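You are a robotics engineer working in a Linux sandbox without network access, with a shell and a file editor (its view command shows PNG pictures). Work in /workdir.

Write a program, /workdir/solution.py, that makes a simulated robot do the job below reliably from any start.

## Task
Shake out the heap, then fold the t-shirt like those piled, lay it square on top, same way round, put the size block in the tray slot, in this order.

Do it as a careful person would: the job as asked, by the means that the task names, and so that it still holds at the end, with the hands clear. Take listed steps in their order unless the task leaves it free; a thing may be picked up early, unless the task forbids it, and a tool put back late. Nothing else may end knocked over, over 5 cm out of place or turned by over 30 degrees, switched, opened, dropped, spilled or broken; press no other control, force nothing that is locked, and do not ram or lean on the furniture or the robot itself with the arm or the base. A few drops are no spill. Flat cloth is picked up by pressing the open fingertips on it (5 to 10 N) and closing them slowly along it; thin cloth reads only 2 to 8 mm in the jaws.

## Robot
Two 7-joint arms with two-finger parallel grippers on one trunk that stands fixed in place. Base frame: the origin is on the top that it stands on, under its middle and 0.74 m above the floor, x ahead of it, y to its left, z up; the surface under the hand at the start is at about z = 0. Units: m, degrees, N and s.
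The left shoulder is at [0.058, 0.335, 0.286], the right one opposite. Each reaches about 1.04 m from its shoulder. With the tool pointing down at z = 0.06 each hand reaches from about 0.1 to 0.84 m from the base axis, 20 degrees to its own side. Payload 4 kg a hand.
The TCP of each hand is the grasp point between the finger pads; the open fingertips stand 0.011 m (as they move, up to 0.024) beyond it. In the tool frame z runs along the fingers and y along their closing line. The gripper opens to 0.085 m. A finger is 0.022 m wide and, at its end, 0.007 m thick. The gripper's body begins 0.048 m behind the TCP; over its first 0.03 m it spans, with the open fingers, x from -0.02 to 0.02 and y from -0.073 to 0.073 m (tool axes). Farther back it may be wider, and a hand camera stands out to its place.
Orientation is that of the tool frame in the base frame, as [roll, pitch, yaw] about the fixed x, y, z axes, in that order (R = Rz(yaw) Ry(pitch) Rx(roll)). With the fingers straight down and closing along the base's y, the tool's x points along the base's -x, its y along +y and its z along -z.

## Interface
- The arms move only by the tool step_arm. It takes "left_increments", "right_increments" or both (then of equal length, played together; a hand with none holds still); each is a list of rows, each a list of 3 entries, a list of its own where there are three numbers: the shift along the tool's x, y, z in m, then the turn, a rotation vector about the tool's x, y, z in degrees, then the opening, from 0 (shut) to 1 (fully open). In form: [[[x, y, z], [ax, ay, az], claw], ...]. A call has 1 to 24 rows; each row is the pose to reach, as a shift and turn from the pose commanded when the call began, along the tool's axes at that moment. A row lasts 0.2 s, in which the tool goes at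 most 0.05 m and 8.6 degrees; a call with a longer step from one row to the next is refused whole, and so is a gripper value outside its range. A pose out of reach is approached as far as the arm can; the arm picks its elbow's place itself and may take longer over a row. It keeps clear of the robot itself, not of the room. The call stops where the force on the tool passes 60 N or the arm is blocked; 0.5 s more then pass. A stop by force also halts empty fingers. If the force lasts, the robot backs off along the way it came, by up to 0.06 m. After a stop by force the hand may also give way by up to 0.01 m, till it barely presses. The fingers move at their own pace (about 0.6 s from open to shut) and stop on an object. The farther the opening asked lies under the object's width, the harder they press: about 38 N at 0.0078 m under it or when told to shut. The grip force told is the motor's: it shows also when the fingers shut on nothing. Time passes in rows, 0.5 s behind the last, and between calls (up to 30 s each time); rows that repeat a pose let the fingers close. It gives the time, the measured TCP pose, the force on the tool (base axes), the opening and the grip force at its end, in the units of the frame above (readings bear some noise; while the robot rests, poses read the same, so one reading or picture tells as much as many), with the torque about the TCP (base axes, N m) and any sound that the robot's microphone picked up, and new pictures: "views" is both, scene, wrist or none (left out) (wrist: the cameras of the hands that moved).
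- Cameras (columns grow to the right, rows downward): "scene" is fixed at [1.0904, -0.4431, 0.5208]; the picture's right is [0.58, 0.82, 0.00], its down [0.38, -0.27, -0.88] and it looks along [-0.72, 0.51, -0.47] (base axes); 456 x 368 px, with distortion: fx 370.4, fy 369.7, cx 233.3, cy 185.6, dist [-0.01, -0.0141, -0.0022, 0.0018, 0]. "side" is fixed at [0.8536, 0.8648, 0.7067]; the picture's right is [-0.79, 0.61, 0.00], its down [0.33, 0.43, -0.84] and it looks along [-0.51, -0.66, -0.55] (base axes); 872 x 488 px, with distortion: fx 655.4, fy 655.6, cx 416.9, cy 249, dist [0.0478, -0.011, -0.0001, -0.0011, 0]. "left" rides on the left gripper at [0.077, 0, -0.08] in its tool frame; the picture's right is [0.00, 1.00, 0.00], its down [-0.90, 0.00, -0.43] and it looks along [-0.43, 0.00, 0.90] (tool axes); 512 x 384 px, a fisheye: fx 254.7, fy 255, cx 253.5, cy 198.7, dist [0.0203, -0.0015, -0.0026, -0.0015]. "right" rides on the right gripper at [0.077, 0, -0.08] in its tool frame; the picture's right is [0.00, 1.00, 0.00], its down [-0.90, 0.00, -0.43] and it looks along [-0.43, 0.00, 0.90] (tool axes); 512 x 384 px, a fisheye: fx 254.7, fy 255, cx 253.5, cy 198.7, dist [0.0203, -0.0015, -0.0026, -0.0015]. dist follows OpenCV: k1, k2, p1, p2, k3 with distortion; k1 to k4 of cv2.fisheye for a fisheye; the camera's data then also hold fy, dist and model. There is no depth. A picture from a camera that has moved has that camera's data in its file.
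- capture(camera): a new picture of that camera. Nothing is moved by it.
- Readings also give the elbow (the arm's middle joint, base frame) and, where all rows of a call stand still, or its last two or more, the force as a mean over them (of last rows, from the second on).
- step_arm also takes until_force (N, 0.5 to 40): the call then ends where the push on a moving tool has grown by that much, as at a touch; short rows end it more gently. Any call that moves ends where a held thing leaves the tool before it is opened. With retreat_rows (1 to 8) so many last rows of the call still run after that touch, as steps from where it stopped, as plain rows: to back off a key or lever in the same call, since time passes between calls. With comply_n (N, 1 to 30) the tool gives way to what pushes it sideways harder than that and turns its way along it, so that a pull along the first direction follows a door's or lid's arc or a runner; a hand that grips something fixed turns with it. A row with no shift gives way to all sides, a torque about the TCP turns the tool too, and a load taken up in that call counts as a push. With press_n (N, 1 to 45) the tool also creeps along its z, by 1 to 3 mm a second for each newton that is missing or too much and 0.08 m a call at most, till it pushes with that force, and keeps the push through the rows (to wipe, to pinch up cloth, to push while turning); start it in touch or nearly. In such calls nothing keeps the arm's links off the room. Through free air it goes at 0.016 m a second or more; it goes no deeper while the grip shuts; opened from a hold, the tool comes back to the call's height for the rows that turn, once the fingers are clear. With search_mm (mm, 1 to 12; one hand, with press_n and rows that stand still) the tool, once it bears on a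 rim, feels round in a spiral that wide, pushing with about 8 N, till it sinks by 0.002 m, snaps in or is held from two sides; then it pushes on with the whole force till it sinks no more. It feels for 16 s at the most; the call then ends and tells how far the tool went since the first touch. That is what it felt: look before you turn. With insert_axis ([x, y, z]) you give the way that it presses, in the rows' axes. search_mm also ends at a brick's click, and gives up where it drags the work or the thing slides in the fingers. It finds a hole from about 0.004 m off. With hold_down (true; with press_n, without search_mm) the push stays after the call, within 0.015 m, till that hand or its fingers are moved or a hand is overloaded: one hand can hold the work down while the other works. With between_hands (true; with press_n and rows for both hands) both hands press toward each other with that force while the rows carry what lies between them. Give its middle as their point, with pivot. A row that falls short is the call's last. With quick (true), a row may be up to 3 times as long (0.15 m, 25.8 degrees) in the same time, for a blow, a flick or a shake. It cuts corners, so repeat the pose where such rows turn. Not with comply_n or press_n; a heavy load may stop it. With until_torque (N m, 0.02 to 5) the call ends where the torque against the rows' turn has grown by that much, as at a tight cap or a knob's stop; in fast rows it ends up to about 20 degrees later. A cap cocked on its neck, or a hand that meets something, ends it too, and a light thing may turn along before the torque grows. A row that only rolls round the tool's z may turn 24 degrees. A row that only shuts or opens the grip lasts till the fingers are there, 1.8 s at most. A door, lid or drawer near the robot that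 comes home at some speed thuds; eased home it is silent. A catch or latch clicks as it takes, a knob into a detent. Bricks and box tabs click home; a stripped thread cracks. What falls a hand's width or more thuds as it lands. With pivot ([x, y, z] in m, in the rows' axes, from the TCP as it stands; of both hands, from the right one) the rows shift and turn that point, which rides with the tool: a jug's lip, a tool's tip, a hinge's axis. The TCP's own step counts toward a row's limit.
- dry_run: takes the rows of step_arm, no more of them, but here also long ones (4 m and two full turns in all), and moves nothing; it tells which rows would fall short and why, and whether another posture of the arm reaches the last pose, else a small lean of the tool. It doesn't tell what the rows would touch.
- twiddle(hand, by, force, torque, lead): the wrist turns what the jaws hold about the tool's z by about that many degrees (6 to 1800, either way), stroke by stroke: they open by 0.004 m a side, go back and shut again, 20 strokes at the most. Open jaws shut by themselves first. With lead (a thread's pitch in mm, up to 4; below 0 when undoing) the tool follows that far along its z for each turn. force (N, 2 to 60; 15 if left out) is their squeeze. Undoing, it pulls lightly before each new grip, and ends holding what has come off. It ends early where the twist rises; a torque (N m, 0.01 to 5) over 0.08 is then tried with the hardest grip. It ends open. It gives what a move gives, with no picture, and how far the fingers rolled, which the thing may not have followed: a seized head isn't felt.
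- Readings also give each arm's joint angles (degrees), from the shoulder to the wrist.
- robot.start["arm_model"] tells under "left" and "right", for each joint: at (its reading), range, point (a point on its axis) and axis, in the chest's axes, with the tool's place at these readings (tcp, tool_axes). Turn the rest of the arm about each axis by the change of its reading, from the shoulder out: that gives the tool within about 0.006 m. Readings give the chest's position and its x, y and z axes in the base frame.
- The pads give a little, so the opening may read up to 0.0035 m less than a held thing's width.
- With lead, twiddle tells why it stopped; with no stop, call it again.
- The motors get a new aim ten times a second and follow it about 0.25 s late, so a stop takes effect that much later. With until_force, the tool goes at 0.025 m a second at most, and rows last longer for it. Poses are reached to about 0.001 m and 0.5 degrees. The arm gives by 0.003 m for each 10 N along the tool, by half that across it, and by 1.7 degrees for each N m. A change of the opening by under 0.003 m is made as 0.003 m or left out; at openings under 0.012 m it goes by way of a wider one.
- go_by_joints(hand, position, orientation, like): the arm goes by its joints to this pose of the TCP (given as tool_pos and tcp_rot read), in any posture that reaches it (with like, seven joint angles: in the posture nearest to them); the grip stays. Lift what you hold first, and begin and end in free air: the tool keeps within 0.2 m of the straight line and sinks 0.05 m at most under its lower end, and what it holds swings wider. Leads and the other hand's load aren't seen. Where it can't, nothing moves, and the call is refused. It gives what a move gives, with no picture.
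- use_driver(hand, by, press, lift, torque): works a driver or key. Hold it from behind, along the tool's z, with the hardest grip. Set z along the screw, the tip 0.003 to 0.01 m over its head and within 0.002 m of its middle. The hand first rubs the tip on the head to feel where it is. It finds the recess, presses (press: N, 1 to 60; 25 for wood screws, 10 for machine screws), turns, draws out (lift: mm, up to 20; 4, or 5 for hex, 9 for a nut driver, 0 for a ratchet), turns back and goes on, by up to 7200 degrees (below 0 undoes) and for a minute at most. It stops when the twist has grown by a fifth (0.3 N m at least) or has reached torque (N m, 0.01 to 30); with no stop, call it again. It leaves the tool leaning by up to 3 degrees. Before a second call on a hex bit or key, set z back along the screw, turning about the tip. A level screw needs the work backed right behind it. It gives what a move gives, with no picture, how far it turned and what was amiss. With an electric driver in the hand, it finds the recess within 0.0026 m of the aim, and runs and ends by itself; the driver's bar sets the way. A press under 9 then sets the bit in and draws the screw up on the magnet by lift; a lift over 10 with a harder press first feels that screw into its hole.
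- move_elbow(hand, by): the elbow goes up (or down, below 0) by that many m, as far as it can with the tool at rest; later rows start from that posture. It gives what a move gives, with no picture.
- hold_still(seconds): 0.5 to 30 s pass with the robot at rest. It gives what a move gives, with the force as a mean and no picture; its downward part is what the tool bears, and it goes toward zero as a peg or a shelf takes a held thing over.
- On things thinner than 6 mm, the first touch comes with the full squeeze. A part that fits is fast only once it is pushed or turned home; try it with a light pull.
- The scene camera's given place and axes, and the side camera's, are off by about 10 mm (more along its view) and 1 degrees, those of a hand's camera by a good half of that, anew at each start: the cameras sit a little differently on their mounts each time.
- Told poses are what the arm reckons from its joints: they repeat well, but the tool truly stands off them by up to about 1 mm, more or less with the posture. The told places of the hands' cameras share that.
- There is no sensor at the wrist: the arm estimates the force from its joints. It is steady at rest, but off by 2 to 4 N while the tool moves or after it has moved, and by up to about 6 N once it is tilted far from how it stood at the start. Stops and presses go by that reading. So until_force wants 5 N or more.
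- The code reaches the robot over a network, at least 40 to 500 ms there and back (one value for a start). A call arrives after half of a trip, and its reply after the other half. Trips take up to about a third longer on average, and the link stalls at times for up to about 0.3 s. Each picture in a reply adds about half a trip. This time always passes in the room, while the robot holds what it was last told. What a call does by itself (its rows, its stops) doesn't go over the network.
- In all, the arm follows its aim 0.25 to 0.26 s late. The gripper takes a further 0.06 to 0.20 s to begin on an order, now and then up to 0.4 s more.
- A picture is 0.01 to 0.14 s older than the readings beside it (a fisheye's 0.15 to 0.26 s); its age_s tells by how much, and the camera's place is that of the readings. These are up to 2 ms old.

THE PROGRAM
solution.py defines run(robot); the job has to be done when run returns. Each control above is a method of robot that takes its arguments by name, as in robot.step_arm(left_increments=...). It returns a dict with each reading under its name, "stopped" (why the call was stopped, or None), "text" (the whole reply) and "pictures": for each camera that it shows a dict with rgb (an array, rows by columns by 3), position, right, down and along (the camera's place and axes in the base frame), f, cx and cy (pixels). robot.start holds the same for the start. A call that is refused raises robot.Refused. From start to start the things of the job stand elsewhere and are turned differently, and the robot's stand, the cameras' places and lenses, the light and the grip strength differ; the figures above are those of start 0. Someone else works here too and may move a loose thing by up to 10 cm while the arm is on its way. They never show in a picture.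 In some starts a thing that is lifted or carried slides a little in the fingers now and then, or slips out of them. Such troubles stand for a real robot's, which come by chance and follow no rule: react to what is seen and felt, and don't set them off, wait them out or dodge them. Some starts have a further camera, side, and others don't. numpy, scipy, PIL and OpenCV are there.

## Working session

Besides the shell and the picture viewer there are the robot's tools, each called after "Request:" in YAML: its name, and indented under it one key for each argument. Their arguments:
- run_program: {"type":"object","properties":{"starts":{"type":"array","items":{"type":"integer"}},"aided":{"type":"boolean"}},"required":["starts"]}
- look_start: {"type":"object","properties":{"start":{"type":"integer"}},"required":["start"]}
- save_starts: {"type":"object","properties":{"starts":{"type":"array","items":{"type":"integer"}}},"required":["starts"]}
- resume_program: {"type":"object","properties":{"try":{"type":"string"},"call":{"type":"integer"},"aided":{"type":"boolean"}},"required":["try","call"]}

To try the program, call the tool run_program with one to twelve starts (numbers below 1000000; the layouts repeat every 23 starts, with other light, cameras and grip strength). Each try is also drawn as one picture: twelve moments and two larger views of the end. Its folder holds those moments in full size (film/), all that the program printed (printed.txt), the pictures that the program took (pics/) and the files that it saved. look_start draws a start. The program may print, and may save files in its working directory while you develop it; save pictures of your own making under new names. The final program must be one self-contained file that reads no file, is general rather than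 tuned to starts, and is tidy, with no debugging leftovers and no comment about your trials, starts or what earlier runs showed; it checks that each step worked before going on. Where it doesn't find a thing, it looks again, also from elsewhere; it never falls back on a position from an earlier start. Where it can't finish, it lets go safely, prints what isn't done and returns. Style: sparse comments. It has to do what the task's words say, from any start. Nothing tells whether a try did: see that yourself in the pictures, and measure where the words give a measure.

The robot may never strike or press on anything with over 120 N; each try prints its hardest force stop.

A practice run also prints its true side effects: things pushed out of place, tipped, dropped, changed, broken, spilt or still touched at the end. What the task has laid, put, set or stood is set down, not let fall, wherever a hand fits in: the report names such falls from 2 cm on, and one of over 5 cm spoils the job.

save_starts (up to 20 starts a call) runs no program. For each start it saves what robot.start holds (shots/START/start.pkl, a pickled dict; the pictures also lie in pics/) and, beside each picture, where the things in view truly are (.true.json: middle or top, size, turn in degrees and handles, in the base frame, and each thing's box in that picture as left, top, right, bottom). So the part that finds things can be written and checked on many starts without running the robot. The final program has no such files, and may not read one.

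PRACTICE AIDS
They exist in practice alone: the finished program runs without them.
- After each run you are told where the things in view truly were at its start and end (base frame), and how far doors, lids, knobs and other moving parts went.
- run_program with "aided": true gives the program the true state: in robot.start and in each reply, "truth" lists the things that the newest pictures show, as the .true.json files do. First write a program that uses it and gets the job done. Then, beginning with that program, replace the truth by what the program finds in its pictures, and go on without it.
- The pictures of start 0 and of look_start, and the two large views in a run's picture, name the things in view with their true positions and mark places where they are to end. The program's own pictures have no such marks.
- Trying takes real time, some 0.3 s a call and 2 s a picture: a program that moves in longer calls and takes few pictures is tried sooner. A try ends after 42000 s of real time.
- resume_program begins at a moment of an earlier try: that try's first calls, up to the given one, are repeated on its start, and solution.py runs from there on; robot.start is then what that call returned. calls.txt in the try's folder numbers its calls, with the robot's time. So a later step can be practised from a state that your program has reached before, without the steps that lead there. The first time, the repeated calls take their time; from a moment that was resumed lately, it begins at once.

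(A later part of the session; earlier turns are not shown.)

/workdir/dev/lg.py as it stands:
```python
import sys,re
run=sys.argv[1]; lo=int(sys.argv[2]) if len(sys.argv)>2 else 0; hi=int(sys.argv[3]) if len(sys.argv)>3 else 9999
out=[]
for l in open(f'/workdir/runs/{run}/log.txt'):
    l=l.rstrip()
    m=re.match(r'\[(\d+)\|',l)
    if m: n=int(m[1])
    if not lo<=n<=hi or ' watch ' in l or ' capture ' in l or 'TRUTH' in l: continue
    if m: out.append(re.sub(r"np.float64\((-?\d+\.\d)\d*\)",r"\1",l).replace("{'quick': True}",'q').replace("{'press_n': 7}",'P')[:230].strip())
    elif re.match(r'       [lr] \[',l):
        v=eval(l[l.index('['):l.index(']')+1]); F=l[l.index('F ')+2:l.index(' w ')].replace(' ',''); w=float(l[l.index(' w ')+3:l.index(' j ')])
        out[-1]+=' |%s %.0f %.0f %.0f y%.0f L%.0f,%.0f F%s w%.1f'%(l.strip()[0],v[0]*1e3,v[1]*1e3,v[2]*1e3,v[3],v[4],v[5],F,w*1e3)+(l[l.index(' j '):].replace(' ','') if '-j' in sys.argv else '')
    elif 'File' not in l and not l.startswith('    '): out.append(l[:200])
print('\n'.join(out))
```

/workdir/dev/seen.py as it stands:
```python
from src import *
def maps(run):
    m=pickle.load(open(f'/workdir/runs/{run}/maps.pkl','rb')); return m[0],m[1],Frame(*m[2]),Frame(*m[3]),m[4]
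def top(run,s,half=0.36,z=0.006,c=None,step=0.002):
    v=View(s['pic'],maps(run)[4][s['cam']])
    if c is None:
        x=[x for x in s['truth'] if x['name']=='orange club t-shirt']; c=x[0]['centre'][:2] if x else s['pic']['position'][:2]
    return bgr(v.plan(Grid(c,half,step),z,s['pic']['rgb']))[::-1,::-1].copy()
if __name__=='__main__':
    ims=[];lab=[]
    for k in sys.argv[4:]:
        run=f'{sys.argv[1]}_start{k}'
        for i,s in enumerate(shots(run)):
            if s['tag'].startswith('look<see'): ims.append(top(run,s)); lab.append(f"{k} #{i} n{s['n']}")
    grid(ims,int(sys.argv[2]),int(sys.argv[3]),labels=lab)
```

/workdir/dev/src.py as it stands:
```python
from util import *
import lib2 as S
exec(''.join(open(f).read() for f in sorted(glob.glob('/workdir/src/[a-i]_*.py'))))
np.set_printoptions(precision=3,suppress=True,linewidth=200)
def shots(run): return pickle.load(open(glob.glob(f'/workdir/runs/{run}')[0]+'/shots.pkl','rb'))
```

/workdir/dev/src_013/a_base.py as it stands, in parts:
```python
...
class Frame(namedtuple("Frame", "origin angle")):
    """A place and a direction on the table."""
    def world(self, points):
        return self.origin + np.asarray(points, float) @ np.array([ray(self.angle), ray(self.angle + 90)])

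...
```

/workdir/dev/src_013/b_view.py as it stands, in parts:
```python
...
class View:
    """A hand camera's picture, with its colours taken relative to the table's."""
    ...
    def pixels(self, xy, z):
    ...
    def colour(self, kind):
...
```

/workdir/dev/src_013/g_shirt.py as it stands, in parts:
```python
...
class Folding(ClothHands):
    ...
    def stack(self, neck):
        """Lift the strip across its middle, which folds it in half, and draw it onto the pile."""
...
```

View /workdir/out/v.png

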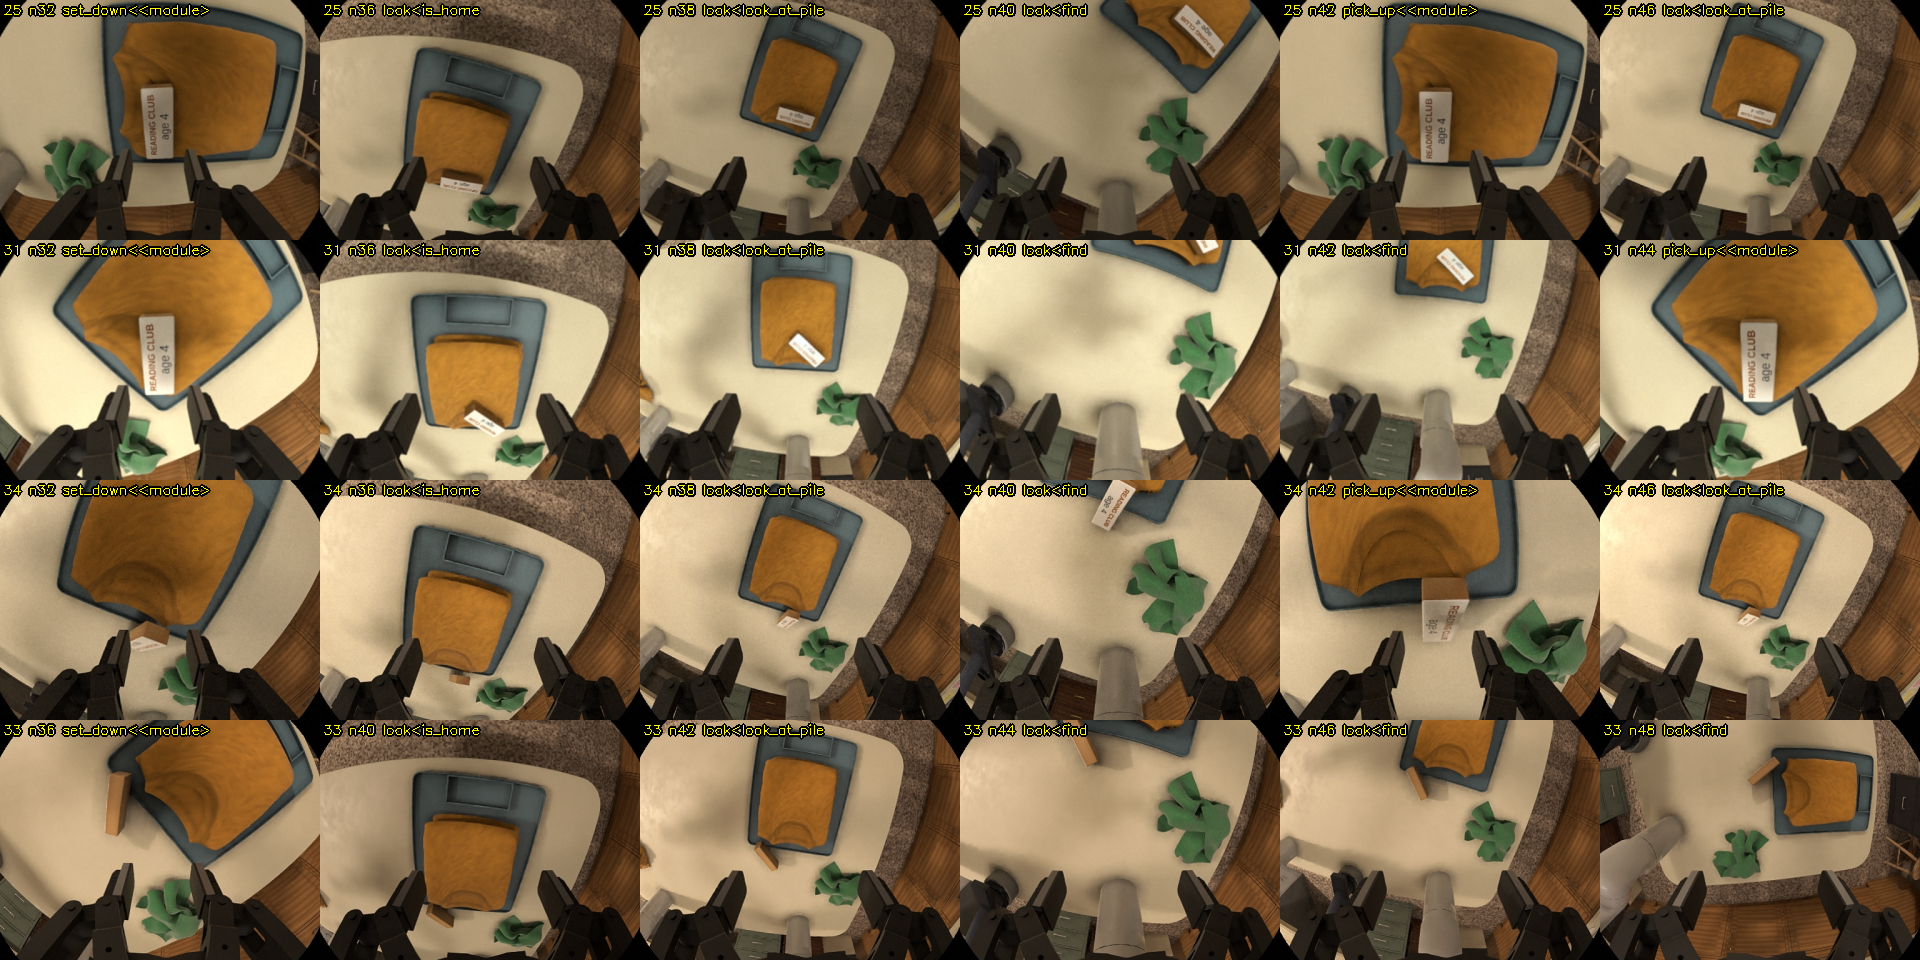

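```bash
cd /workdir && grep -c "left the tool" runs/014_start*/log.txt; for s in 27 35 32; do echo == $s; python dev/lg.py 014_start$s 23 43| cut -c1-230; done
cat > dev/lc.py <<'E'
from seen import *
for k,n in ((25,42),(25,52),(31,44),(24,None),(28,None),(30,None),(29,None)):
    run=f'014_start{k}'
    for s in shots(run):
        if (n and s['n']==n) or (not n and s['tag'].startswith('pick_up')):
            v=View(s['pic'],maps(run)[4]['right']); t=[x for x in s['truth'] if x['name']=='size block'][0]
            F=Frame(np.array(t['centre'][:2]),t['yaw']); P=F.world(np.stack(np.meshgrid(np.linspace(-0.04,0.04,30),np.linspace(-0.013,0.013,10)),-1))
            uv,_=v.pixels(P,t['foot_top_z'][1]); c=cv2.remap(np.float32(v.rgb),np.float32(uv),None,cv2.INTER_LINEAR).reshape(-1,3)
            m=cv2.remap(np.float32(v.colour('label')),np.float32(uv),None,cv2.INTER_LINEAR).mean()
            print(k,s['n'],'z',t['centre'][2],'median',np.median(c,0),'b/g',np.percentile(c[:,2]/c[:,1],[25,50,75]),'r/b',np.median(c[:,0]/c[:,2]).round(2),'blue',np.percentile(c[:,2],[25,75]),'mask',m.round(2),'white',(s['pic']['rgb'][100,256]/v.rgb[100,256]).round())
E
python dev/lc.py
```

```text
runs/014_start24/log.txt:0
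runs/014_start25/log.txt:0
runs/014_start26/log.txt:0
runs/014_start27/log.txt:0
runs/014_start28/log.txt:0
runs/014_start29/log.txt:0
runs/014_start30/log.txt:0
runs/014_start31/log.txt:0
runs/014_start32/log.txt:0
runs/014_start33/log.txt:0
runs/014_start34/log.txt:1
runs/014_start35/log.txt:0
== 27
[23|45.2|169]  look<find (4) q |l 361 680 360 y-150 L-0,-0 F[-1.8,0.0,-0.4] w85.1 |r 281 -167 196 y-144 L0,-0 F[3.3,-0.4,-1.9] w85.1
[25|48.1|180]  pick_up<<module> (8) q |r 313 -150 71 y-224 L0,0 F[0.4,1.8,-0.7] w52.8
[27|49.5|187]  pick_up<<module> (1) |r 310 -147 40 y-224 L0,-0 F[-1.6,0.6,0.2] w52.8
[28|51.3|194]  pick_up<<module> (1) {'until_force': 10} |r 311 -146 11 y-224 L0,-0 F[0.4,-0.5,-0.1] w52.8
[29|52.7|198]  pick_up<<module> (2) |r 311 -146 11 y-224 L0,0 F[0.5,-0.4,-0.1] w16.8
[30|54.2|203]  let_go<<module> (2) |r 311 -146 11 y-224 L0,0 F[0.4,-0.4,-0.1] w44.8
[31|55.6|209]  let_go<<module> (4) |r 312 -146 159 y-224 L0,0 F[2.1,0.1,-0.5] w44.8
[32|57.6|216]  look<look_at_pile (5) q |l 360 680 360 y-150 L-0,-0 F[-0.6,0.7,0.2] w85.1 |r 526 -206 316 y-165 L-0,-0 F[-0.1,-0.3,-0.6] w85.1
[34|60.1|226]  look<find (4) q |l 360 680 360 y-150 L0,0 F[-1.1,0.4,-0.1] w85.1 |r 279 -169 196 y-144 L0,0 F[0.5,0.8,0.9] w85.1
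[36|63.0|238]  pick_up<<module> (8) q |r 257 -206 71 y-225 L-11,11 F[0.2,1.0,-0.2] w52.8
[38|64.3|245]  pick_up<<module> (1) |r 251 -198 43 y-225 L-12,11 F[0.0,-1.0,0.2] w52.8
[39|66.2|251]  pick_up<<module> (1) {'until_force': 10} |r 246 -193 14 y-225 L-11,11 F[-0.6,-0.9,-0.9] w52.8
[40|67.7|259]  pick_up<<module> (2) |r 246 -193 14 y-225 L-11,11 F[2.5,-0.4,1.0] w33.9
[41|70.9|275]  set_down<<module> (13) |r 393 -201 149 y-157 L-0,-0 F[0.5,0.1,0.1] w33.9
[42|72.5|281]  set_down<<module> (3) |r 393 -201 149 y-157 L-0,-0 F[-0.1,-0.3,-0.7] w44.0
[43|72.5|284] DROPPED 3 {'name': 'size block', 'centre': [0.351, -0.171, 0.011], 'size': [0.09, 0.034, 0.022], 'yaw': 109.0, 'tilt': 0, 'foot_top_z': [0.0, 0.022]}
== 35
[23|48.7|211]  pick_up<<module> (8) q |r 315 -424 70 y-289 L-0,-0 F[-1.3,0.2,1.7] w52.8
[25|50.2|219]  pick_up<<module> (1) |r 319 -422 41 y-289 L-0,0 F[-0.7,1.4,2.9] w52.8
[26|52.2|227]  pick_up<<module> (1) {'until_force': 10} |r 319 -423 11 y-290 L0,-0 F[-1.5,0.0,2.9] w52.8
[27|53.8|234]  pick_up<<module> (2) |r 320 -422 11 y-290 L0,-0 F[-1.5,0.0,2.9] w16.8
[28|55.3|239]  let_go<<module> (2) |r 320 -422 11 y-290 L0,-0 F[-1.5,-0.1,2.9] w44.8
[29|57.0|246]  let_go<<module> (4) |r 320 -422 160 y-290 L0,-0 F[-2.7,-0.3,1.2] w44.8
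[30|60.0|258]  look<look_at_pile (7) q |l 360 681 360 y-150 L0,-0 F[0.0,0.8,-2.3] w85.1 |r 530 -478 315 y-197 L0,0 F[-0.9,0.4,1.5] w85.1
[32|63.3|273]  look<find (4) q |l 360 681 360 y-150 L0,-0 F[-0.1,0.7,-2.2] w85.1 |r 283 -410 196 y-199 L0,-0 F[-0.3,-1.2,2.4] w85.1
[34|67.3|289]  pick_up<<module> (8) q |r 334 -347 70 y-108 L-0,-0 F[-1.2,-0.1,-0.1] w53.2
[36|68.9|298]  pick_up<<module> (1) |r 332 -350 41 y-108 L0,0 F[-1.6,-0.8,2.6] w53.2
[37|70.9|305]  pick_up<<module> (1) {'until_force': 10} |r 330 -350 10 y-108 L-0,-0 F[-1.0,0.6,2.3] w53.2
[38|72.5|312]  pick_up<<module> (2) |r 331 -350 11 y-108 L-0,-0 F[-0.7,0.7,1.6] w33.9
[39|76.2|335]  set_down<<module> (15) |r 331 -350 150 y-188 L-0,0 F[-0.4,-0.1,0.2] w33.9
[40|77.8|342]  set_down<<module> (3) |r 331 -350 150 y-188 L-0,0 F[-0.6,-0.3,0.8] w44.1
[41|77.8|346] DROPPED 5 {'name': 'size block', 'centre': [0.333, -0.351, 0.011], 'size': [0.09, 0.034, 0.022], 'yaw': -8.0, 'tilt': 0, 'foot_top_z': [0.0, 0.022]}
[42|79.5|351]  let_go<<module> (2) |r 331 -350 150 y-188 L-0,0 F[-0.5,-0.1,0.7] w44.1
[43|80.7|355]  let_go<<module> (2) |r 330 -351 160 y-188 L-0,0 F[-1.1,-0.6,2.2] w44.1
== 32
[23|49.0|212]  look<find (7) q |l 361 679 358 y-150 L0,-0 F[0.6,-0.2,-1.4] w85.3 |r 83 -89 195 y-95 L0,0 F[1.3,-1.3,1.2] w85.3
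[25|51.4|223]  pick_up<<module> (5) q |r 110 -33 71 y-135 L-14,-14 F[-0.3,-0.2,0.5] w53.2
[27|52.9|231]  pick_up<<module> (1) |r 102 -41 42 y-135 L-15,-15 F[1.3,0.0,1.5] w53.2
[28|54.9|239]  pick_up<<module> (1) {'until_force': 10} |r 95 -47 14 y-135 L-15,-14 F[0.0,-0.9,0.4] w53.2
[29|56.4|247]  pick_up<<module> (2) |r 95 -47 15 y-135 L-15,-14 F[0.0,-1.1,0.4] w34.0
[30|60.2|271]  set_down<<module> (12) |r 363 -254 150 y-130 L-0,-0 F[-0.3,0.2,0.3] w34.0
[31|62.5|281]  set_down<<module> (3) |r 362 -256 149 y-130 L-0,-0 F[-0.6,-0.1,1.3] w44.0
[32|62.5|284] DROPPED 2 {'name': 'size block', 'centre': [0.37, -0.263, 0.015], 'size': [0.09, 0.034, 0.022], 'yaw': 54.0, 'tilt': 0, 'foot_top_z': [0.004, 0.026]}
[33|64.0|288]  let_go<<module> (2) |r 362 -256 149 y-130 L-0,-0 F[-0.7,0.0,1.1] w44.0
[34|65.1|293]  let_go<<module> (2) |r 362 -256 160 y-130 L-0,-0 F[0.6,-0.1,0.9] w44.0
[35|66.9|300]  look<is_home (4) q |l 360 680 360 y-150 L0,-0 F[1.0,-0.4,-1.0] w85.3 |r 332 -271 196 y-168 L0,0 F[0.2,-0.7,1.6] w85.3
[37|69.8|313]  clear_hands<<module> (4) q |l 359 681 361 y-150 L-0,0 F[1.3,-0.5,-0.8] w85.3 |r 360 -420 360 y-190 L0,-0 F[0.6,-1.3,0.6] w85.3
25 42 z 0.057 median [0.717 0.707 0.75 ] b/g [1.052 1.067 1.083] r/b 0.95 blue [0.683 0.863] mask 0.35 white [188. 167. 120.]
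25 52 z 0.057 median [0.7   0.687 0.727] b/g [1.05  1.059 1.076] r/b 0.96 blue [0.631 0.789] mask 0.2 white [175. 155. 105.]
31 44 z 0.057 median [0.744 0.722 0.758] b/g [1.051 1.069 1.093] r/b 0.94 blue [0.707 0.933] mask 0.39 white [232. 212. 164.]
24 26 z 0.011 median [1.042 1.048 1.153] b/g [1.082 1.1   1.107] r/b 0.9 blue [0.898 1.173] mask 0.77 white [144. 129.  97.]
24 44 z 0.057 median [0.787 0.78  0.846] b/g [1.054 1.072 1.092] r/b 0.94 blue [0.689 0.893] mask 0.63 white [155. 136.  89.]
24 46 z 0.057 median [0.88  0.879 0.939] b/g [1.053 1.073 1.087] r/b 0.93 blue [0.768 0.998] mask 0.69 white [150. 128.  78.]
28 26 z 0.011 median [0.831 0.82  0.879] b/g [1.06  1.073 1.085] r/b 0.94 blue [0.753 0.926] mask 0.67 white [227. 207. 167.]
28 46 z 0.056 median [0.89  0.878 0.945] b/g [1.074 1.083 1.098] r/b 0.93 blue [0.863 1.094] mask 0.78 white [195. 181. 146.]
30 26 z 0.011 median [1.008 1.013 1.101] b/g [1.06  1.087 1.098] r/b 0.91 blue [0.894 1.203] mask 0.73 white [203. 185. 150.]
30 44 z 0.057 median [0.805 0.792 0.844] b/g [1.03  1.07  1.092] r/b 0.94 blue [0.668 1.073] mask 0.51 white [206. 184. 144.]
30 52 z 0.057 median [0.815 0.806 0.851] b/g [1.031 1.07  1.091] r/b 0.93 blue [0.669 1.069] mask 0.53 white [225. 203. 156.]
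29 26 z 0.011 median [0.979 0.981 1.062] b/g [1.063 1.082 1.088] r/b 0.92 blue [0.849 1.104] mask 0.71 white [240. 217. 179.]
29 42 z 0.011 median [0.978 0.981 1.057] b/g [1.06  1.078 1.082] r/b 0.92 blue [0.802 1.101] mask 0.7 white [232. 212. 172.]
```

```bash
cd /workdir && ls && ls src dev && wc -l src/*.py && cat mk.sh fin.sh
```

```text
dev
fin.sh
mk.sh
out
pics
runs
shots
solution.py
src
start0
dev:
bl.py
chk.py
combo.py
dry.py
e1.py
e2.py
e3.py
ends.py
fake.py
grid.py
hang.py
hm.py
hm2.py
lab.py
lc.py
lg.py
lib0.py
lib1.py
lib2.py
m11.py
meas.py
mont.py
neat.py
op.py
op2.py
p1.py
p2.py
p3.py
p4.py
p5.py
seen.py
sh.py
solution_013.py
src.py
src_010
src_011
src_012
src_013
stk.py
stk2.py
summ.py
summ2.py
t1.py
un.py
util.py
v10.py
v11.py
v12.py
v13.py
v5.py
v6.py
v7.py
v8.py
v9.py

src:
a_base.py
b_view.py
c_find.py
d_arms.py
e_cell.py
f_handling.py
g_shirt.py
h_block.py
i_run.py
x1.py
x2.py
x3.py
x4.py
x5.py
z_dev.py
  128 src/a_base.py
   65 src/b_view.py
  187 src/c_find.py
  238 src/d_arms.py
   93 src/e_cell.py
   92 src/f_handling.py
  190 src/g_shirt.py
  133 src/h_block.py
   34 src/i_run.py
   18 src/x1.py
   53 src/x2.py
   40 src/x3.py
   61 src/x4.py
   24 src/x5.py
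   53 src/z_dev.py
 1409 total
#!/bin/bash
cd /workdir; cat src/[a-i]_*.py src/z_dev.py src/$1.py > solution.py
#!/bin/bash
cd /workdir; cat src/[a-i]_*.py > solution.py; python -m pyflakes solution.py 2>/dev/null; wc -l solution.py
```

```bash
cd /workdir && cat src/a_base.py src/b_view.py
```

```text
"""Shake out a t-shirt, fold it, lay it on its pile and put the size block in the tray's slot."""
from collections import namedtuple

import cv2
import numpy as np
from scipy import ndimage
from scipy.optimize import least_squares
from scipy.spatial.transform import Rotation

HANDS = ("left", "right")
OTHER = {"left": "right", "right": "left"}
SIDE = {"left": 1, "right": -1}
SHOULDER = {"left": np.array([0.06, 0.33]), "right": np.array([0.06, -0.33])}
SHOULDER_Z, UPPER_ARM, FOREARM, HAND = 0.286, 0.4208, 0.3143, 0.3335
TIP = 0.024  # shut fingertips beyond the TCP
PATIENCE = 600  # seconds after which no new attempt at the shirt is begun

TRAY_HALF, TRAY_Z = np.array([0.1625, 0.125]), 0.014
SLOT_OFFSET, SLOT_Z = 0.134, 0.004
PILE_Z = 0.046
BLOCK = np.array([0.09, 0.034, 0.022])

# Half the shirt's outline, from the back of the neck: (towards the collar, to the side).
HALF_OUTLINE = np.array([
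    (0.0, 0.0), (0.003, 0.03), (0.014, 0.051), (0.002, 0.065), (-0.029, 0.141), (-0.056, 0.2),
    (-0.096, 0.255), (-0.175, 0.197), (-0.165, 0.157), (-0.42, 0.155), (-0.42, 0.0)])
LENGTH, HALF_WIDTH = 0.42, 0.155


class Trouble(Exception):
    """A step did not work."""


def require(condition, complaint):
    if not condition:
        raise Trouble(complaint)


# ---------------------------------------------------------------- plane geometry

def norm(v):
    return np.linalg.norm(v, axis=-1)


def unit(v):
    return np.asarray(v, float) / (norm(v) + 1e-12)


def heading(v):
    return np.degrees(np.arctan2(v[1], v[0]))


def ray(angle):
    return np.array([np.cos(np.radians(angle)), np.sin(np.radians(angle))])


def nearest(angle, to, period=360.0):
    return angle + period * np.round((to - angle) / period)


class Frame(namedtuple("Frame", "origin angle")):
    """A place and a direction on the table."""

    def world(self, points):
        return self.origin + np.asarray(points, float) @ np.array([ray(self.angle), ray(self.angle + 90)])

    def local(self, points):
        return (points - self.origin) @ np.array([ray(self.angle), ray(self.angle + 90)]).T

    def moved(self, along=0.0, across=0.0, turn=0.0):
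        return Frame(self.world((along, across)), self.angle + turn)


def box_around(points):
    """The smallest rectangle: its frame, along the long side, and its size."""
    centre, size, angle = cv2.minAreaRect(np.float32(points * 1000))
    if size[0] < size[1]:
        size, angle = size[::-1], angle + 90
    return Frame(np.array(centre) / 1000, angle), np.array(size) / 1000


def box_distance(local, half, radius=0.0):
    d = np.abs(local) - half + radius
    return norm(np.maximum(d, 0)) + np.minimum(d.max(-1), 0) - radius


def resample(line, step):
    s = np.r_[0, np.cumsum(norm(np.diff(line, axis=0)))]
    t = np.linspace(0, s[-1], int(s[-1] / step) + 2)
    return np.stack([np.interp(t, s, c) for c in line.T], -1)


class Grid:
    """A square map around a place on the table."""

    def __init__(self, centre, half, step):
        self.corner, self.step = np.asarray(centre) - half, step
        t = np.arange(0, 2 * half, step)
        self.xy = self.corner + np.stack(np.meshgrid(t, t, indexing="ij"), -1)

    def sample(self, image, points, outside=0.0):
        index = np.moveaxis((points - self.corner) / self.step, -1, 0)
        return ndimage.map_coordinates(image, index, order=1, cval=outside)

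    def depth(self, mask):
        """Signed distance to the mask's edge, positive inside."""
        return (ndimage.distance_transform_edt(mask) - ndimage.distance_transform_edt(~mask)
                - np.where(mask, 0.5, -0.5)) * self.step

    def opened(self, mask, radius):
        return cv2.morphologyEx(np.uint8(mask), cv2.MORPH_OPEN, self._disc(radius)) > 0

    def closed(self, mask, radius):
        return cv2.morphologyEx(np.uint8(mask), cv2.MORPH_CLOSE, self._disc(radius)) > 0

    def _disc(self, radius):
        return cv2.getStructuringElement(cv2.MORPH_ELLIPSE, (2 * max(1, round(radius / self.step)) + 1,) * 2)

    def blobs(self, mask, least):
        """Connected parts of at least this area, the largest first."""
        _, labels, stats, _ = cv2.connectedComponentsWithStats(np.uint8(mask), connectivity=4)
        areas = stats[1:, cv2.CC_STAT_AREA] * self.step ** 2
        return [labels == i + 1 for i in np.argsort(-areas) if areas[i] >= least]

    def hull(self, mask):
        out = np.zeros(mask.shape, np.uint8)
        return cv2.fillConvexPoly(out, cv2.convexHull(cv2.findNonZero(np.uint8(mask))), 1) > 0


# ---------------------------------------------------------------- pictures

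class View:
    """A hand camera's picture, with its colours taken relative to the table's."""

    def __init__(self, picture, mount=np.zeros(6)):
        self.picture, self.mount = picture, mount
        rgb = cv2.GaussianBlur(picture["rgb"].astype(np.float32), (0, 0), 0.7) + 3
        level = np.log(rgb[..., 1])
        rough = cv2.blur(np.abs(level - cv2.GaussianBlur(level, (0, 0), 3)), (7, 7))
        red, green, blue = np.moveaxis(rgb, -1, 0)
        plain = (rough < 0.02) & (green > 70) & (green > 0.8 * red) & (blue > 0.55 * red) & (blue < 0.96 * green)
        self.rgb = rgb / (np.median(rgb[plain], axis=0) if plain.sum() > 500 else np.float32([200, 185, 145]))
        self.rough = rough

    def pose(self, mount=None):
        mount = self.mount if mount is None else mount
        axes = np.array([self.picture[k] for k in ("right", "down", "along")]).T
        return self.picture["position"] + axes @ mount[:3], axes @ Rotation.from_rotvec(mount[3:]).as_matrix()

    def _bend(self, t):
        k = self.picture["dist"]
        return 1 + k[0] * t ** 2 + k[1] * t ** 4 + k[2] * t ** 6 + k[3] * t ** 8

    def pixels(self, xy, z):
        p = self.picture
        position, axes = self.pose()
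        v = (np.concatenate([xy, np.full(xy.shape[:-1] + (1,), z)], -1) - position) @ axes
        r = norm(v[..., :2]) + 1e-9
        t = np.arctan2(r, v[..., 2])
        uv = v[..., :2] * (t * self._bend(t) / r)[..., None] * (p["f"], p["fy"]) + (p["cx"], p["cy"])
        rows, columns = self.rgb.shape[:2]
        return uv, (t < 1.05) & (uv > 2).all(-1) & (uv < (columns - 3, rows - 3)).all(-1)

    def places(self, uv, z, mount=None):
        p = self.picture
        d = (uv - (p["cx"], p["cy"])) / (p["f"], p["fy"])
        t = r = norm(d) + 1e-9
        for _ in range(4):
            t = r / self._bend(t)
        position, axes = self.pose(mount)
        rays = np.c_[d * (np.sin(t) / r)[:, None], np.cos(t)] @ axes.T
        return position[:2] + rays[:, :2] * ((z - position[2]) / rays[:, 2:])

    def plan(self, grid, z, image=None):
        """The picture as seen from above at height z; zero where it shows nothing."""
        uv, seen = self.pixels(grid.xy, z)
        out = cv2.remap(np.float32(self.rgb if image is None else image), np.float32(uv), None, cv2.INTER_LINEAR)
        out[~seen] = 0
        return out

    def colour(self, kind):
        red, green, blue = np.moveaxis(self.rgb, -1, 0)
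        if kind == "cloth":
            return (blue < 0.6 * red) & (green < 0.85 * red) & (red > 0.2)
        if kind == "tray":
            return (blue > 1.3 * red) & (blue > green) & (green > 1.05 * red) & (blue > 0.13) & (red < 0.8)
        if kind == "label":
            return (blue > 1.055 * green) & (blue > 0.8) & (red > 0.68 * blue)
        return (np.abs(np.log(blue / red)) < 0.12) & (np.abs(np.log(green / red)) < 0.07) & (green > 0.5) & (self.rough < 0.035)

    def mask(self, kind, grid, z):
        return self.plan(grid, z, self.colour(kind)) > 0.5
```

```bash
cd /workdir && cat src/h_block.py src/i_run.py src/x5.py; cat src/z_dev.py
```

```text
# ---------------------------------------------------------------- the size block

class BlockWork:
    GRIP_Z = 0.0105  # the fingertips stay above the slot's rim

    def __init__(self, cell):
        self.cell, self.arms = cell, cell.arms
        self.floor = 0.0

    def slot(self):
        return self.cell.tray.moved(SLOT_OFFSET, turn=90)

    def spot(self, view, around, reach):
        """The block on the table, or on the tray or the pile if it has fallen there."""
        cell = self.cell
        for guess in np.arange(0, 0.11, 0.025):
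            block, floor = find_block(view, around, reach, guess)
            if block:
                on_tray = box_distance(cell.tray.local(block.origin), TRAY_HALF) < 0
                self.floor = max(floor, SLOT_Z) if on_tray else 0.0
                block = find_block(view, around, reach, self.floor)[0]
            if block:
                cell.block = block
                return block
        return None

    def find(self):
        cell = self.cell
        places = [(cell.block.origin, 0.3, 0)] if cell.block else []
        places += [(cell.tray.world((-0.2, 0)), 0.45, turn) for turn in (0, 70)]
        places += [(cell.tray.origin, 0.5, -60), (np.array([0.42, 0.1]), 0.5, 0), (np.array([0.25, -0.1]), 0.45, -70)]
        for xy, distance, turn in places:
            if self.spot(cell.look("right", xy, distance, turn), xy, distance):
                return cell.block
        raise Trouble("the size block was not found")

    def grip_pose(self, block):
        """The pose for gripping the block across, from which the slot can be reached too."""
        slot, best = self.slot(), []
        for shift in (0.0, 0.015, -0.015):
            for half_turn in (0, 180):
                turn = nearest(slot.angle - block.angle, 0, 180)
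                turn -= half_turn * np.sign(turn)
                stages = [{"right": np.r_[block.world((shift, 0)), self.floor + self.GRIP_Z, 0]},
                          {"right": np.r_[slot.world((shift, 0)), self.GRIP_Z, turn]}]
                poses, cost = self.arms.choose(stages, {"right": block.angle + 90}, yaws=180)
                best.append((cost + 60 * abs(shift), poses["right"], turn))
        _, pose, turn = min(best, key=lambda option: option[0])
        pose[2] += 0.011 * np.sin(np.radians(norm(pose[4:6])))
        pose[6] = 0.62
        return pose, turn

    def pick_up(self, block):
        """Gives the gripping pose, the block's frame at that moment and the turn to the slot."""
        for _ in range(3):
            pose, turn = self.grip_pose(block)
            above = back_off(pose, 0.06)
            self.arms.move(2, right=[at(above[:2], self.floor + 0.16, above[3], above[6], above[4:6]), above, at()])
            seen = self.spot(self.cell.snap("right"), block.origin, 0.17)
            if not seen:
                return None
            still = norm(seen.origin - block.origin) < 0.008 and abs(nearest(seen.angle - block.angle, 0, 180)) < 6
            block = seen
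            if still:
                pose, turn = self.grip_pose(block)
                if not self.arms.move(right=[back_off(pose, 0.03)]) or not self.arms.move(right=pose, until_force=10):
                    return None
                self.arms.move(right=[at(claw=0.2), at()])
                return (self.arms.pose("right"), block, turn) if self.gripped() else None
        return None

    def gripped(self):
        return abs(self.arms.width("right") - BLOCK[1]) < 0.006

    def set_down(self, grip, block, turn):
        """Lower the block into the slot; says whether it went down to the slot's floor."""
        cell, arms = self.cell, self.arms
        held, under = Frame(grip[:2], grip[3]), grip[2] - self.floor
        offset, lean = held.local(block.origin) * (1, 0), Frame(np.zeros(2), grip[3]).local(grip[4:6])

        def over_slot(height, along=0.0, across=0.0):
            slot = self.slot().moved(along, across)
            hand = Frame(np.zeros(2), nearest(slot.angle, grip[3] + turn, 180))
            return at(slot.origin - hand.world(offset), under + SLOT_Z + height, hand.angle, None, hand.world(lean))

        arms.move(right=[back_off(grip, 0.04), at(z=0.15, lean=grip[4:6]), over_slot(0.14), at()])
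        for across in (0.0, 0.003, -0.003, 0.0):
            if not self.gripped():
                return False
            view = cell.snap("right")
            if not cell.refresh_tray(view):
                return False
            pose = arms.pose("right")
            end = block_end(view, Frame(pose[:2], pose[3]), pose[2] - under + BLOCK[2])
            if end:
                offset = np.array([BLOCK[0] / 2 - end, 0])
            arms.move(right=[over_slot(0.1, 0, across), over_slot(0.02, 0, across)])
            arms.move(0.25, right=over_slot(-0.003, 0, across), until_force=6)
            if arms.pose("right")[2] < under + SLOT_Z + 0.005:
                return True
            arms.move(right=[over_slot(0.14), at()])
        return False

    def let_go(self):
        pose = self.arms.pose("right")
        self.arms.move(right=[at(claw=0.52), at()])
        self.arms.move(right=[at(z=pose[2] + 0.04, lean=pose[4:6]), at(z=0.16, lean=pose[4:6])])

    def is_home(self):
        slot = self.slot()
        view = self.cell.look("right", slot.origin, 0.3)
        self.cell.refresh_tray(view)
        block = find_block(view, slot.origin, 0.2, SLOT_Z)[0]
        self.cell.block = block or self.cell.block
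        corners = block and self.slot().local(block.world(BLOCK[:2] / 2 * [(1, 1), (1, -1), (-1, 1), (-1, -1)]))
        return bool(block) and (np.abs(corners) < (0.057, 0.024)).all()

    def run(self):
        cell = self.cell
        self.arms.boxes = FIXED + [(cell.pile, cell.pile_size / 2, PILE_Z + 0.03)]
        for _ in range(5):
            held = self.pick_up(self.find())
            if held and not self.set_down(*held) and self.gripped():
                grip = held[0]
                self.arms.move(right=[at(grip[:2], 0.15, grip[3], None, grip[4:6]), back_off(grip, 0.02)])
                self.arms.move(0.25, right=grip, until_force=6)
            self.let_go()
            if held and self.is_home():
                return
            cell.look_at_pile()
        raise Trouble("the size block is not in the slot")



# ---------------------------------------------------------------- the job

def stack_shirt(cell):
    """Shake out, fold and stack the shirt, starting over where a step fails; says whether it lies neatly."""
    spreading, folding = Spreading(cell), Folding(cell)
    while True:
        try:
            folding.stack(folding.fold_sides(*spreading.run(folding.fetch())))
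            neat = folding.is_neat()
            if neat or cell.arms.state["t"] > PATIENCE:
                return neat
            print("Starting over: the shirt does not lie neatly on the pile.")
            folding.take_off()
        except Trouble as trouble:
            folding.put_down()
            if cell.arms.state["t"] > PATIENCE:
                raise
            print(f"Starting over: {trouble}.")


def run(robot):
    cell = Cell(robot)
    to_do = ["folding the shirt and laying it on the pile", "putting the size block in the slot"]
    try:
        cell.survey()
        if not stack_shirt(cell):
            print("Not done: the shirt is on the pile, but not neatly.")
        del to_do[0]
        BlockWork(cell).run()
    except Trouble as trouble:
        print(f"Not done: {'; '.join(to_do)} ({trouble}).")
    cell.clear_hands()

DROPS=True
class Dropper(BlockWork):
    how=None
    def set_down(s,grip,block,turn):
        if s.how is None: return BlockWork.set_down(s,grip,block,turn)
        how,s.how=s.how,None; c=s.cell
        xy={0:c.pile.origin,1:c.pile.world((0.06,0.03)),2:c.tray.world((0.125,0.0)),3:c.pile.world((0.13,0)),4:c.pile.world((-0.07,-0.02)),5:grip[:2]}[how]
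        s.arms.move(right=[back_off(grip,0.04),at(z=0.12 if how<2 or how==4 else 0.15,lean=grip[4:6]),at(xy,0.12 if how<2 or how==4 else 0.15,grip[3]+turn*(1 if how==2 else 0.5))])
        s.arms.move(right=[at(claw=0.52),at(),at()]); c.robot.capture(camera='right'); c.robot.log('DROPPED',how,c.robot.thing('size block'))
        return False
def run(robot):
    spy=Spy(robot); cell=Cell(spy); spy.arms=cell.arms; spy.limit=1500
    try:
        cell.survey(); spy.log('tray',cell.tray,'pile',cell.pile,cell.pile_size,'block',cell.block,'mount',cell.mount['right']*1000,cell.mount['left']*1000)
        _pickle.dump((cell.table,cell.bare,tuple(cell.tray),tuple(cell.pile),cell.mount),open('maps.pkl','wb'))
        t=spy.thing('orange club t-shirt'); cloth=Folding(cell).fetch(); t=spy.thing('orange club t-shirt')
        print('heap miss',cloth.centre-t['centre'][:2])
        B=Dropper(cell)
        if DROPS: B.how=which(robot)%6
        B.run(); cell.clear_hands(); print('done',B.floor)
    except Exception:
        spy.log(_tb.format_exc()); print('EXC',_sys.exc_info()[1])
    spy.dump()

# ======== practice harness ========
import time as _time, pickle as _pickle, sys as _sys, traceback as _tb
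np.set_printoptions(precision=3, suppress=True, linewidth=200)
class Spy:
    def __init__(s, robot):
        s.robot=robot; s.start=robot.start; s.Refused=robot.Refused; s.r=robot.start
        s.f=open('log.txt','w'); s.n=0; s.t0=_time.time(); s.shots=[]; s.truth=robot.start.get('truth'); s.arms=None
    def who(s):
        f=_sys._getframe(2); names=[]
        while f and len(names)<3:
            if f.f_code.co_name not in('play','move','snap','<lambda>','<listcomp>','<genexpr>','call','run','main'): names.append(f.f_code.co_name)
            f=f.f_back
        return '<'.join(names[:2])
    def log(s,*a): print('[%d|%.1f|%.0f]'%(s.n,s.r['t'],_time.time()-s.t0),*a,file=s.f,flush=True)
    def __getattr__(s,name):
        def call(**kw):
            tag=s.who(); r=getattr(s.robot,name)(**kw); s.n+=1
            if name=='dry_run': return r
            if r.get('truth') is not None and r.get('pictures'): s.truth=r['truth']
            if 't' in r: s.r=r
            if name=='capture':
                c=kw['camera']; s.shots.append(dict(tag=tag,cam=c,pic=r['pictures'][c],truth=s.truth,n=s.n,pair=s.arms.pair() if s.arms else None)); s.log('capture',c,tag,'#%d'%(len(s.shots)-1))
                return r
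            rows=max(len(kw.get(h+'_increments',())) for h in HANDS)
            s.log(name if name!='step_arm' else '',tag,'(%d)'%rows,{k:v for k,v in kw.items() if k in('quick','press_n','until_force')} or '',(r['stopped'] or '')[:150],[l[:200] for l in r['text'].split('\n') if ':' not in l[:24] and 'allow a turn' not in l and not l.startswith('stopped')] or '')
            if s.arms:
                s.arms.state=r
                for h in HANDS:
                    if h+'_increments' in kw or kw.get('hand')==h:
                        print('      ',h[0],np.round(s.arms.pose(h),3).tolist(),'F',r[h+'_ft_force'],'w',r[h+'_gripper_width'],'j',np.round(r[h+'_joint angles']).astype(int).tolist(),file=s.f,flush=True)
            if name=='step_arm':
                for cam in s.watch(tag,kw):
                    try: q=s.robot.capture(camera=cam); s.n+=1
                    except Exception: continue
                    if q.get('truth') is not None: s.truth=q['truth']
                    s.shots.append(dict(tag='w:'+tag,cam=cam,pic=q['pictures'][cam],truth=s.truth,n=s.n,pair=s.arms.pair())); s.log('watch',cam,'#%d'%(len(s.shots)-1))
                if _time.time()-s.t0>s.limit: s.limit=1e9; raise TimeoutError
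            return r
        return call
    limit=1e9
    def watch(s,tag,kw): return ()
    def tell(s,tag=''):
        x=s.thing('orange club t-shirt'); s.log('TRUTH',tag,x and {k:v for k,v in x.items() if k not in('name','box')}); s.dump()
    def dump(s): _pickle.dump(s.shots,open('shots.pkl','wb'))
    def thing(s,name):
        for T in [x['truth'] for x in s.shots[::-1]]+[s.start.get('truth')]:
            for x in T or ():
                if x['name']==name: return x
def which(robot):
    p=robot.start['left_tool_pos']
    return min(STARTS,key=lambda k:np.abs(np.array(STARTS[k])-p).sum())
STARTS= {0: [0.4202, 0.6242, 0.3153], 1: [0.4425, 0.5938, 0.2784], 2: [0.4624, 0.5318, 0.3555], 3: [0.3779, 0.4682, 0.3587], 4: [0.4295, 0.618, 0.3079], 5: [0.3978, 0.504, 0.2855], 6: [0.4101, 0.2081, 0.3095], 7: [0.4567, 0.0523, 0.3743], 8: [0.4461, 0.4774, 0.3491], 9: [0.4457, 0.441, 0.2718], 10: [0.4974, 0.4381, 0.2675], 11: [0.3979, 0.4256, 0.3387], 12: [0.4529, 0.0787, 0.3181], 13: [0.5007, 0.2119, 0.2717], 14: [0.4436, 0.4398, 0.3303], 15: [0.4, 0.4824, 0.3402], 16: [0.3844, 0.4951, 0.3615], 17: [0.4144, 0.6281, 0.2821], 18: [0.3609, 0.4555, 0.3503], 19: [0.4901, 0.4232, 0.3024], 20: [0.3685, 0.5077, 0.3395], 21: [0.4018, 0.4884, 0.2966], 22: [0.4994, 0.5185, 0.3106], 23: [0.4718, 0.4886, 0.3033], 24: [0.4215, 0.6237, 0.2968], 25: [0.411, 0.4879, 0.2919], 26: [0.5025, 0.5768, 0.2779], 27: [0.4324, 0.4541, 0.3694], 28: [0.451, 0.6019, 0.3016], 29: [0.4368, 0.1439, 0.3098], 30: [0.4565, 0.0513, 0.375], 31: [0.4295, 0.3334, 0.273], 32: [0.4598, 0.4262, 0.3708], 33: [0.4288, 0.4571, 0.3425], 34: [0.4906, 0.56, 0.3103], 35: [0.4522, 0.0832, 0.3242], 36: [0.457, 0.2947, 0.3615], 37: [0.523, 0.5482, 0.2676], 38: [0.4474, 0.4395, 0.3557], 39: [0.4003, 0.4823, 0.3202]}
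```

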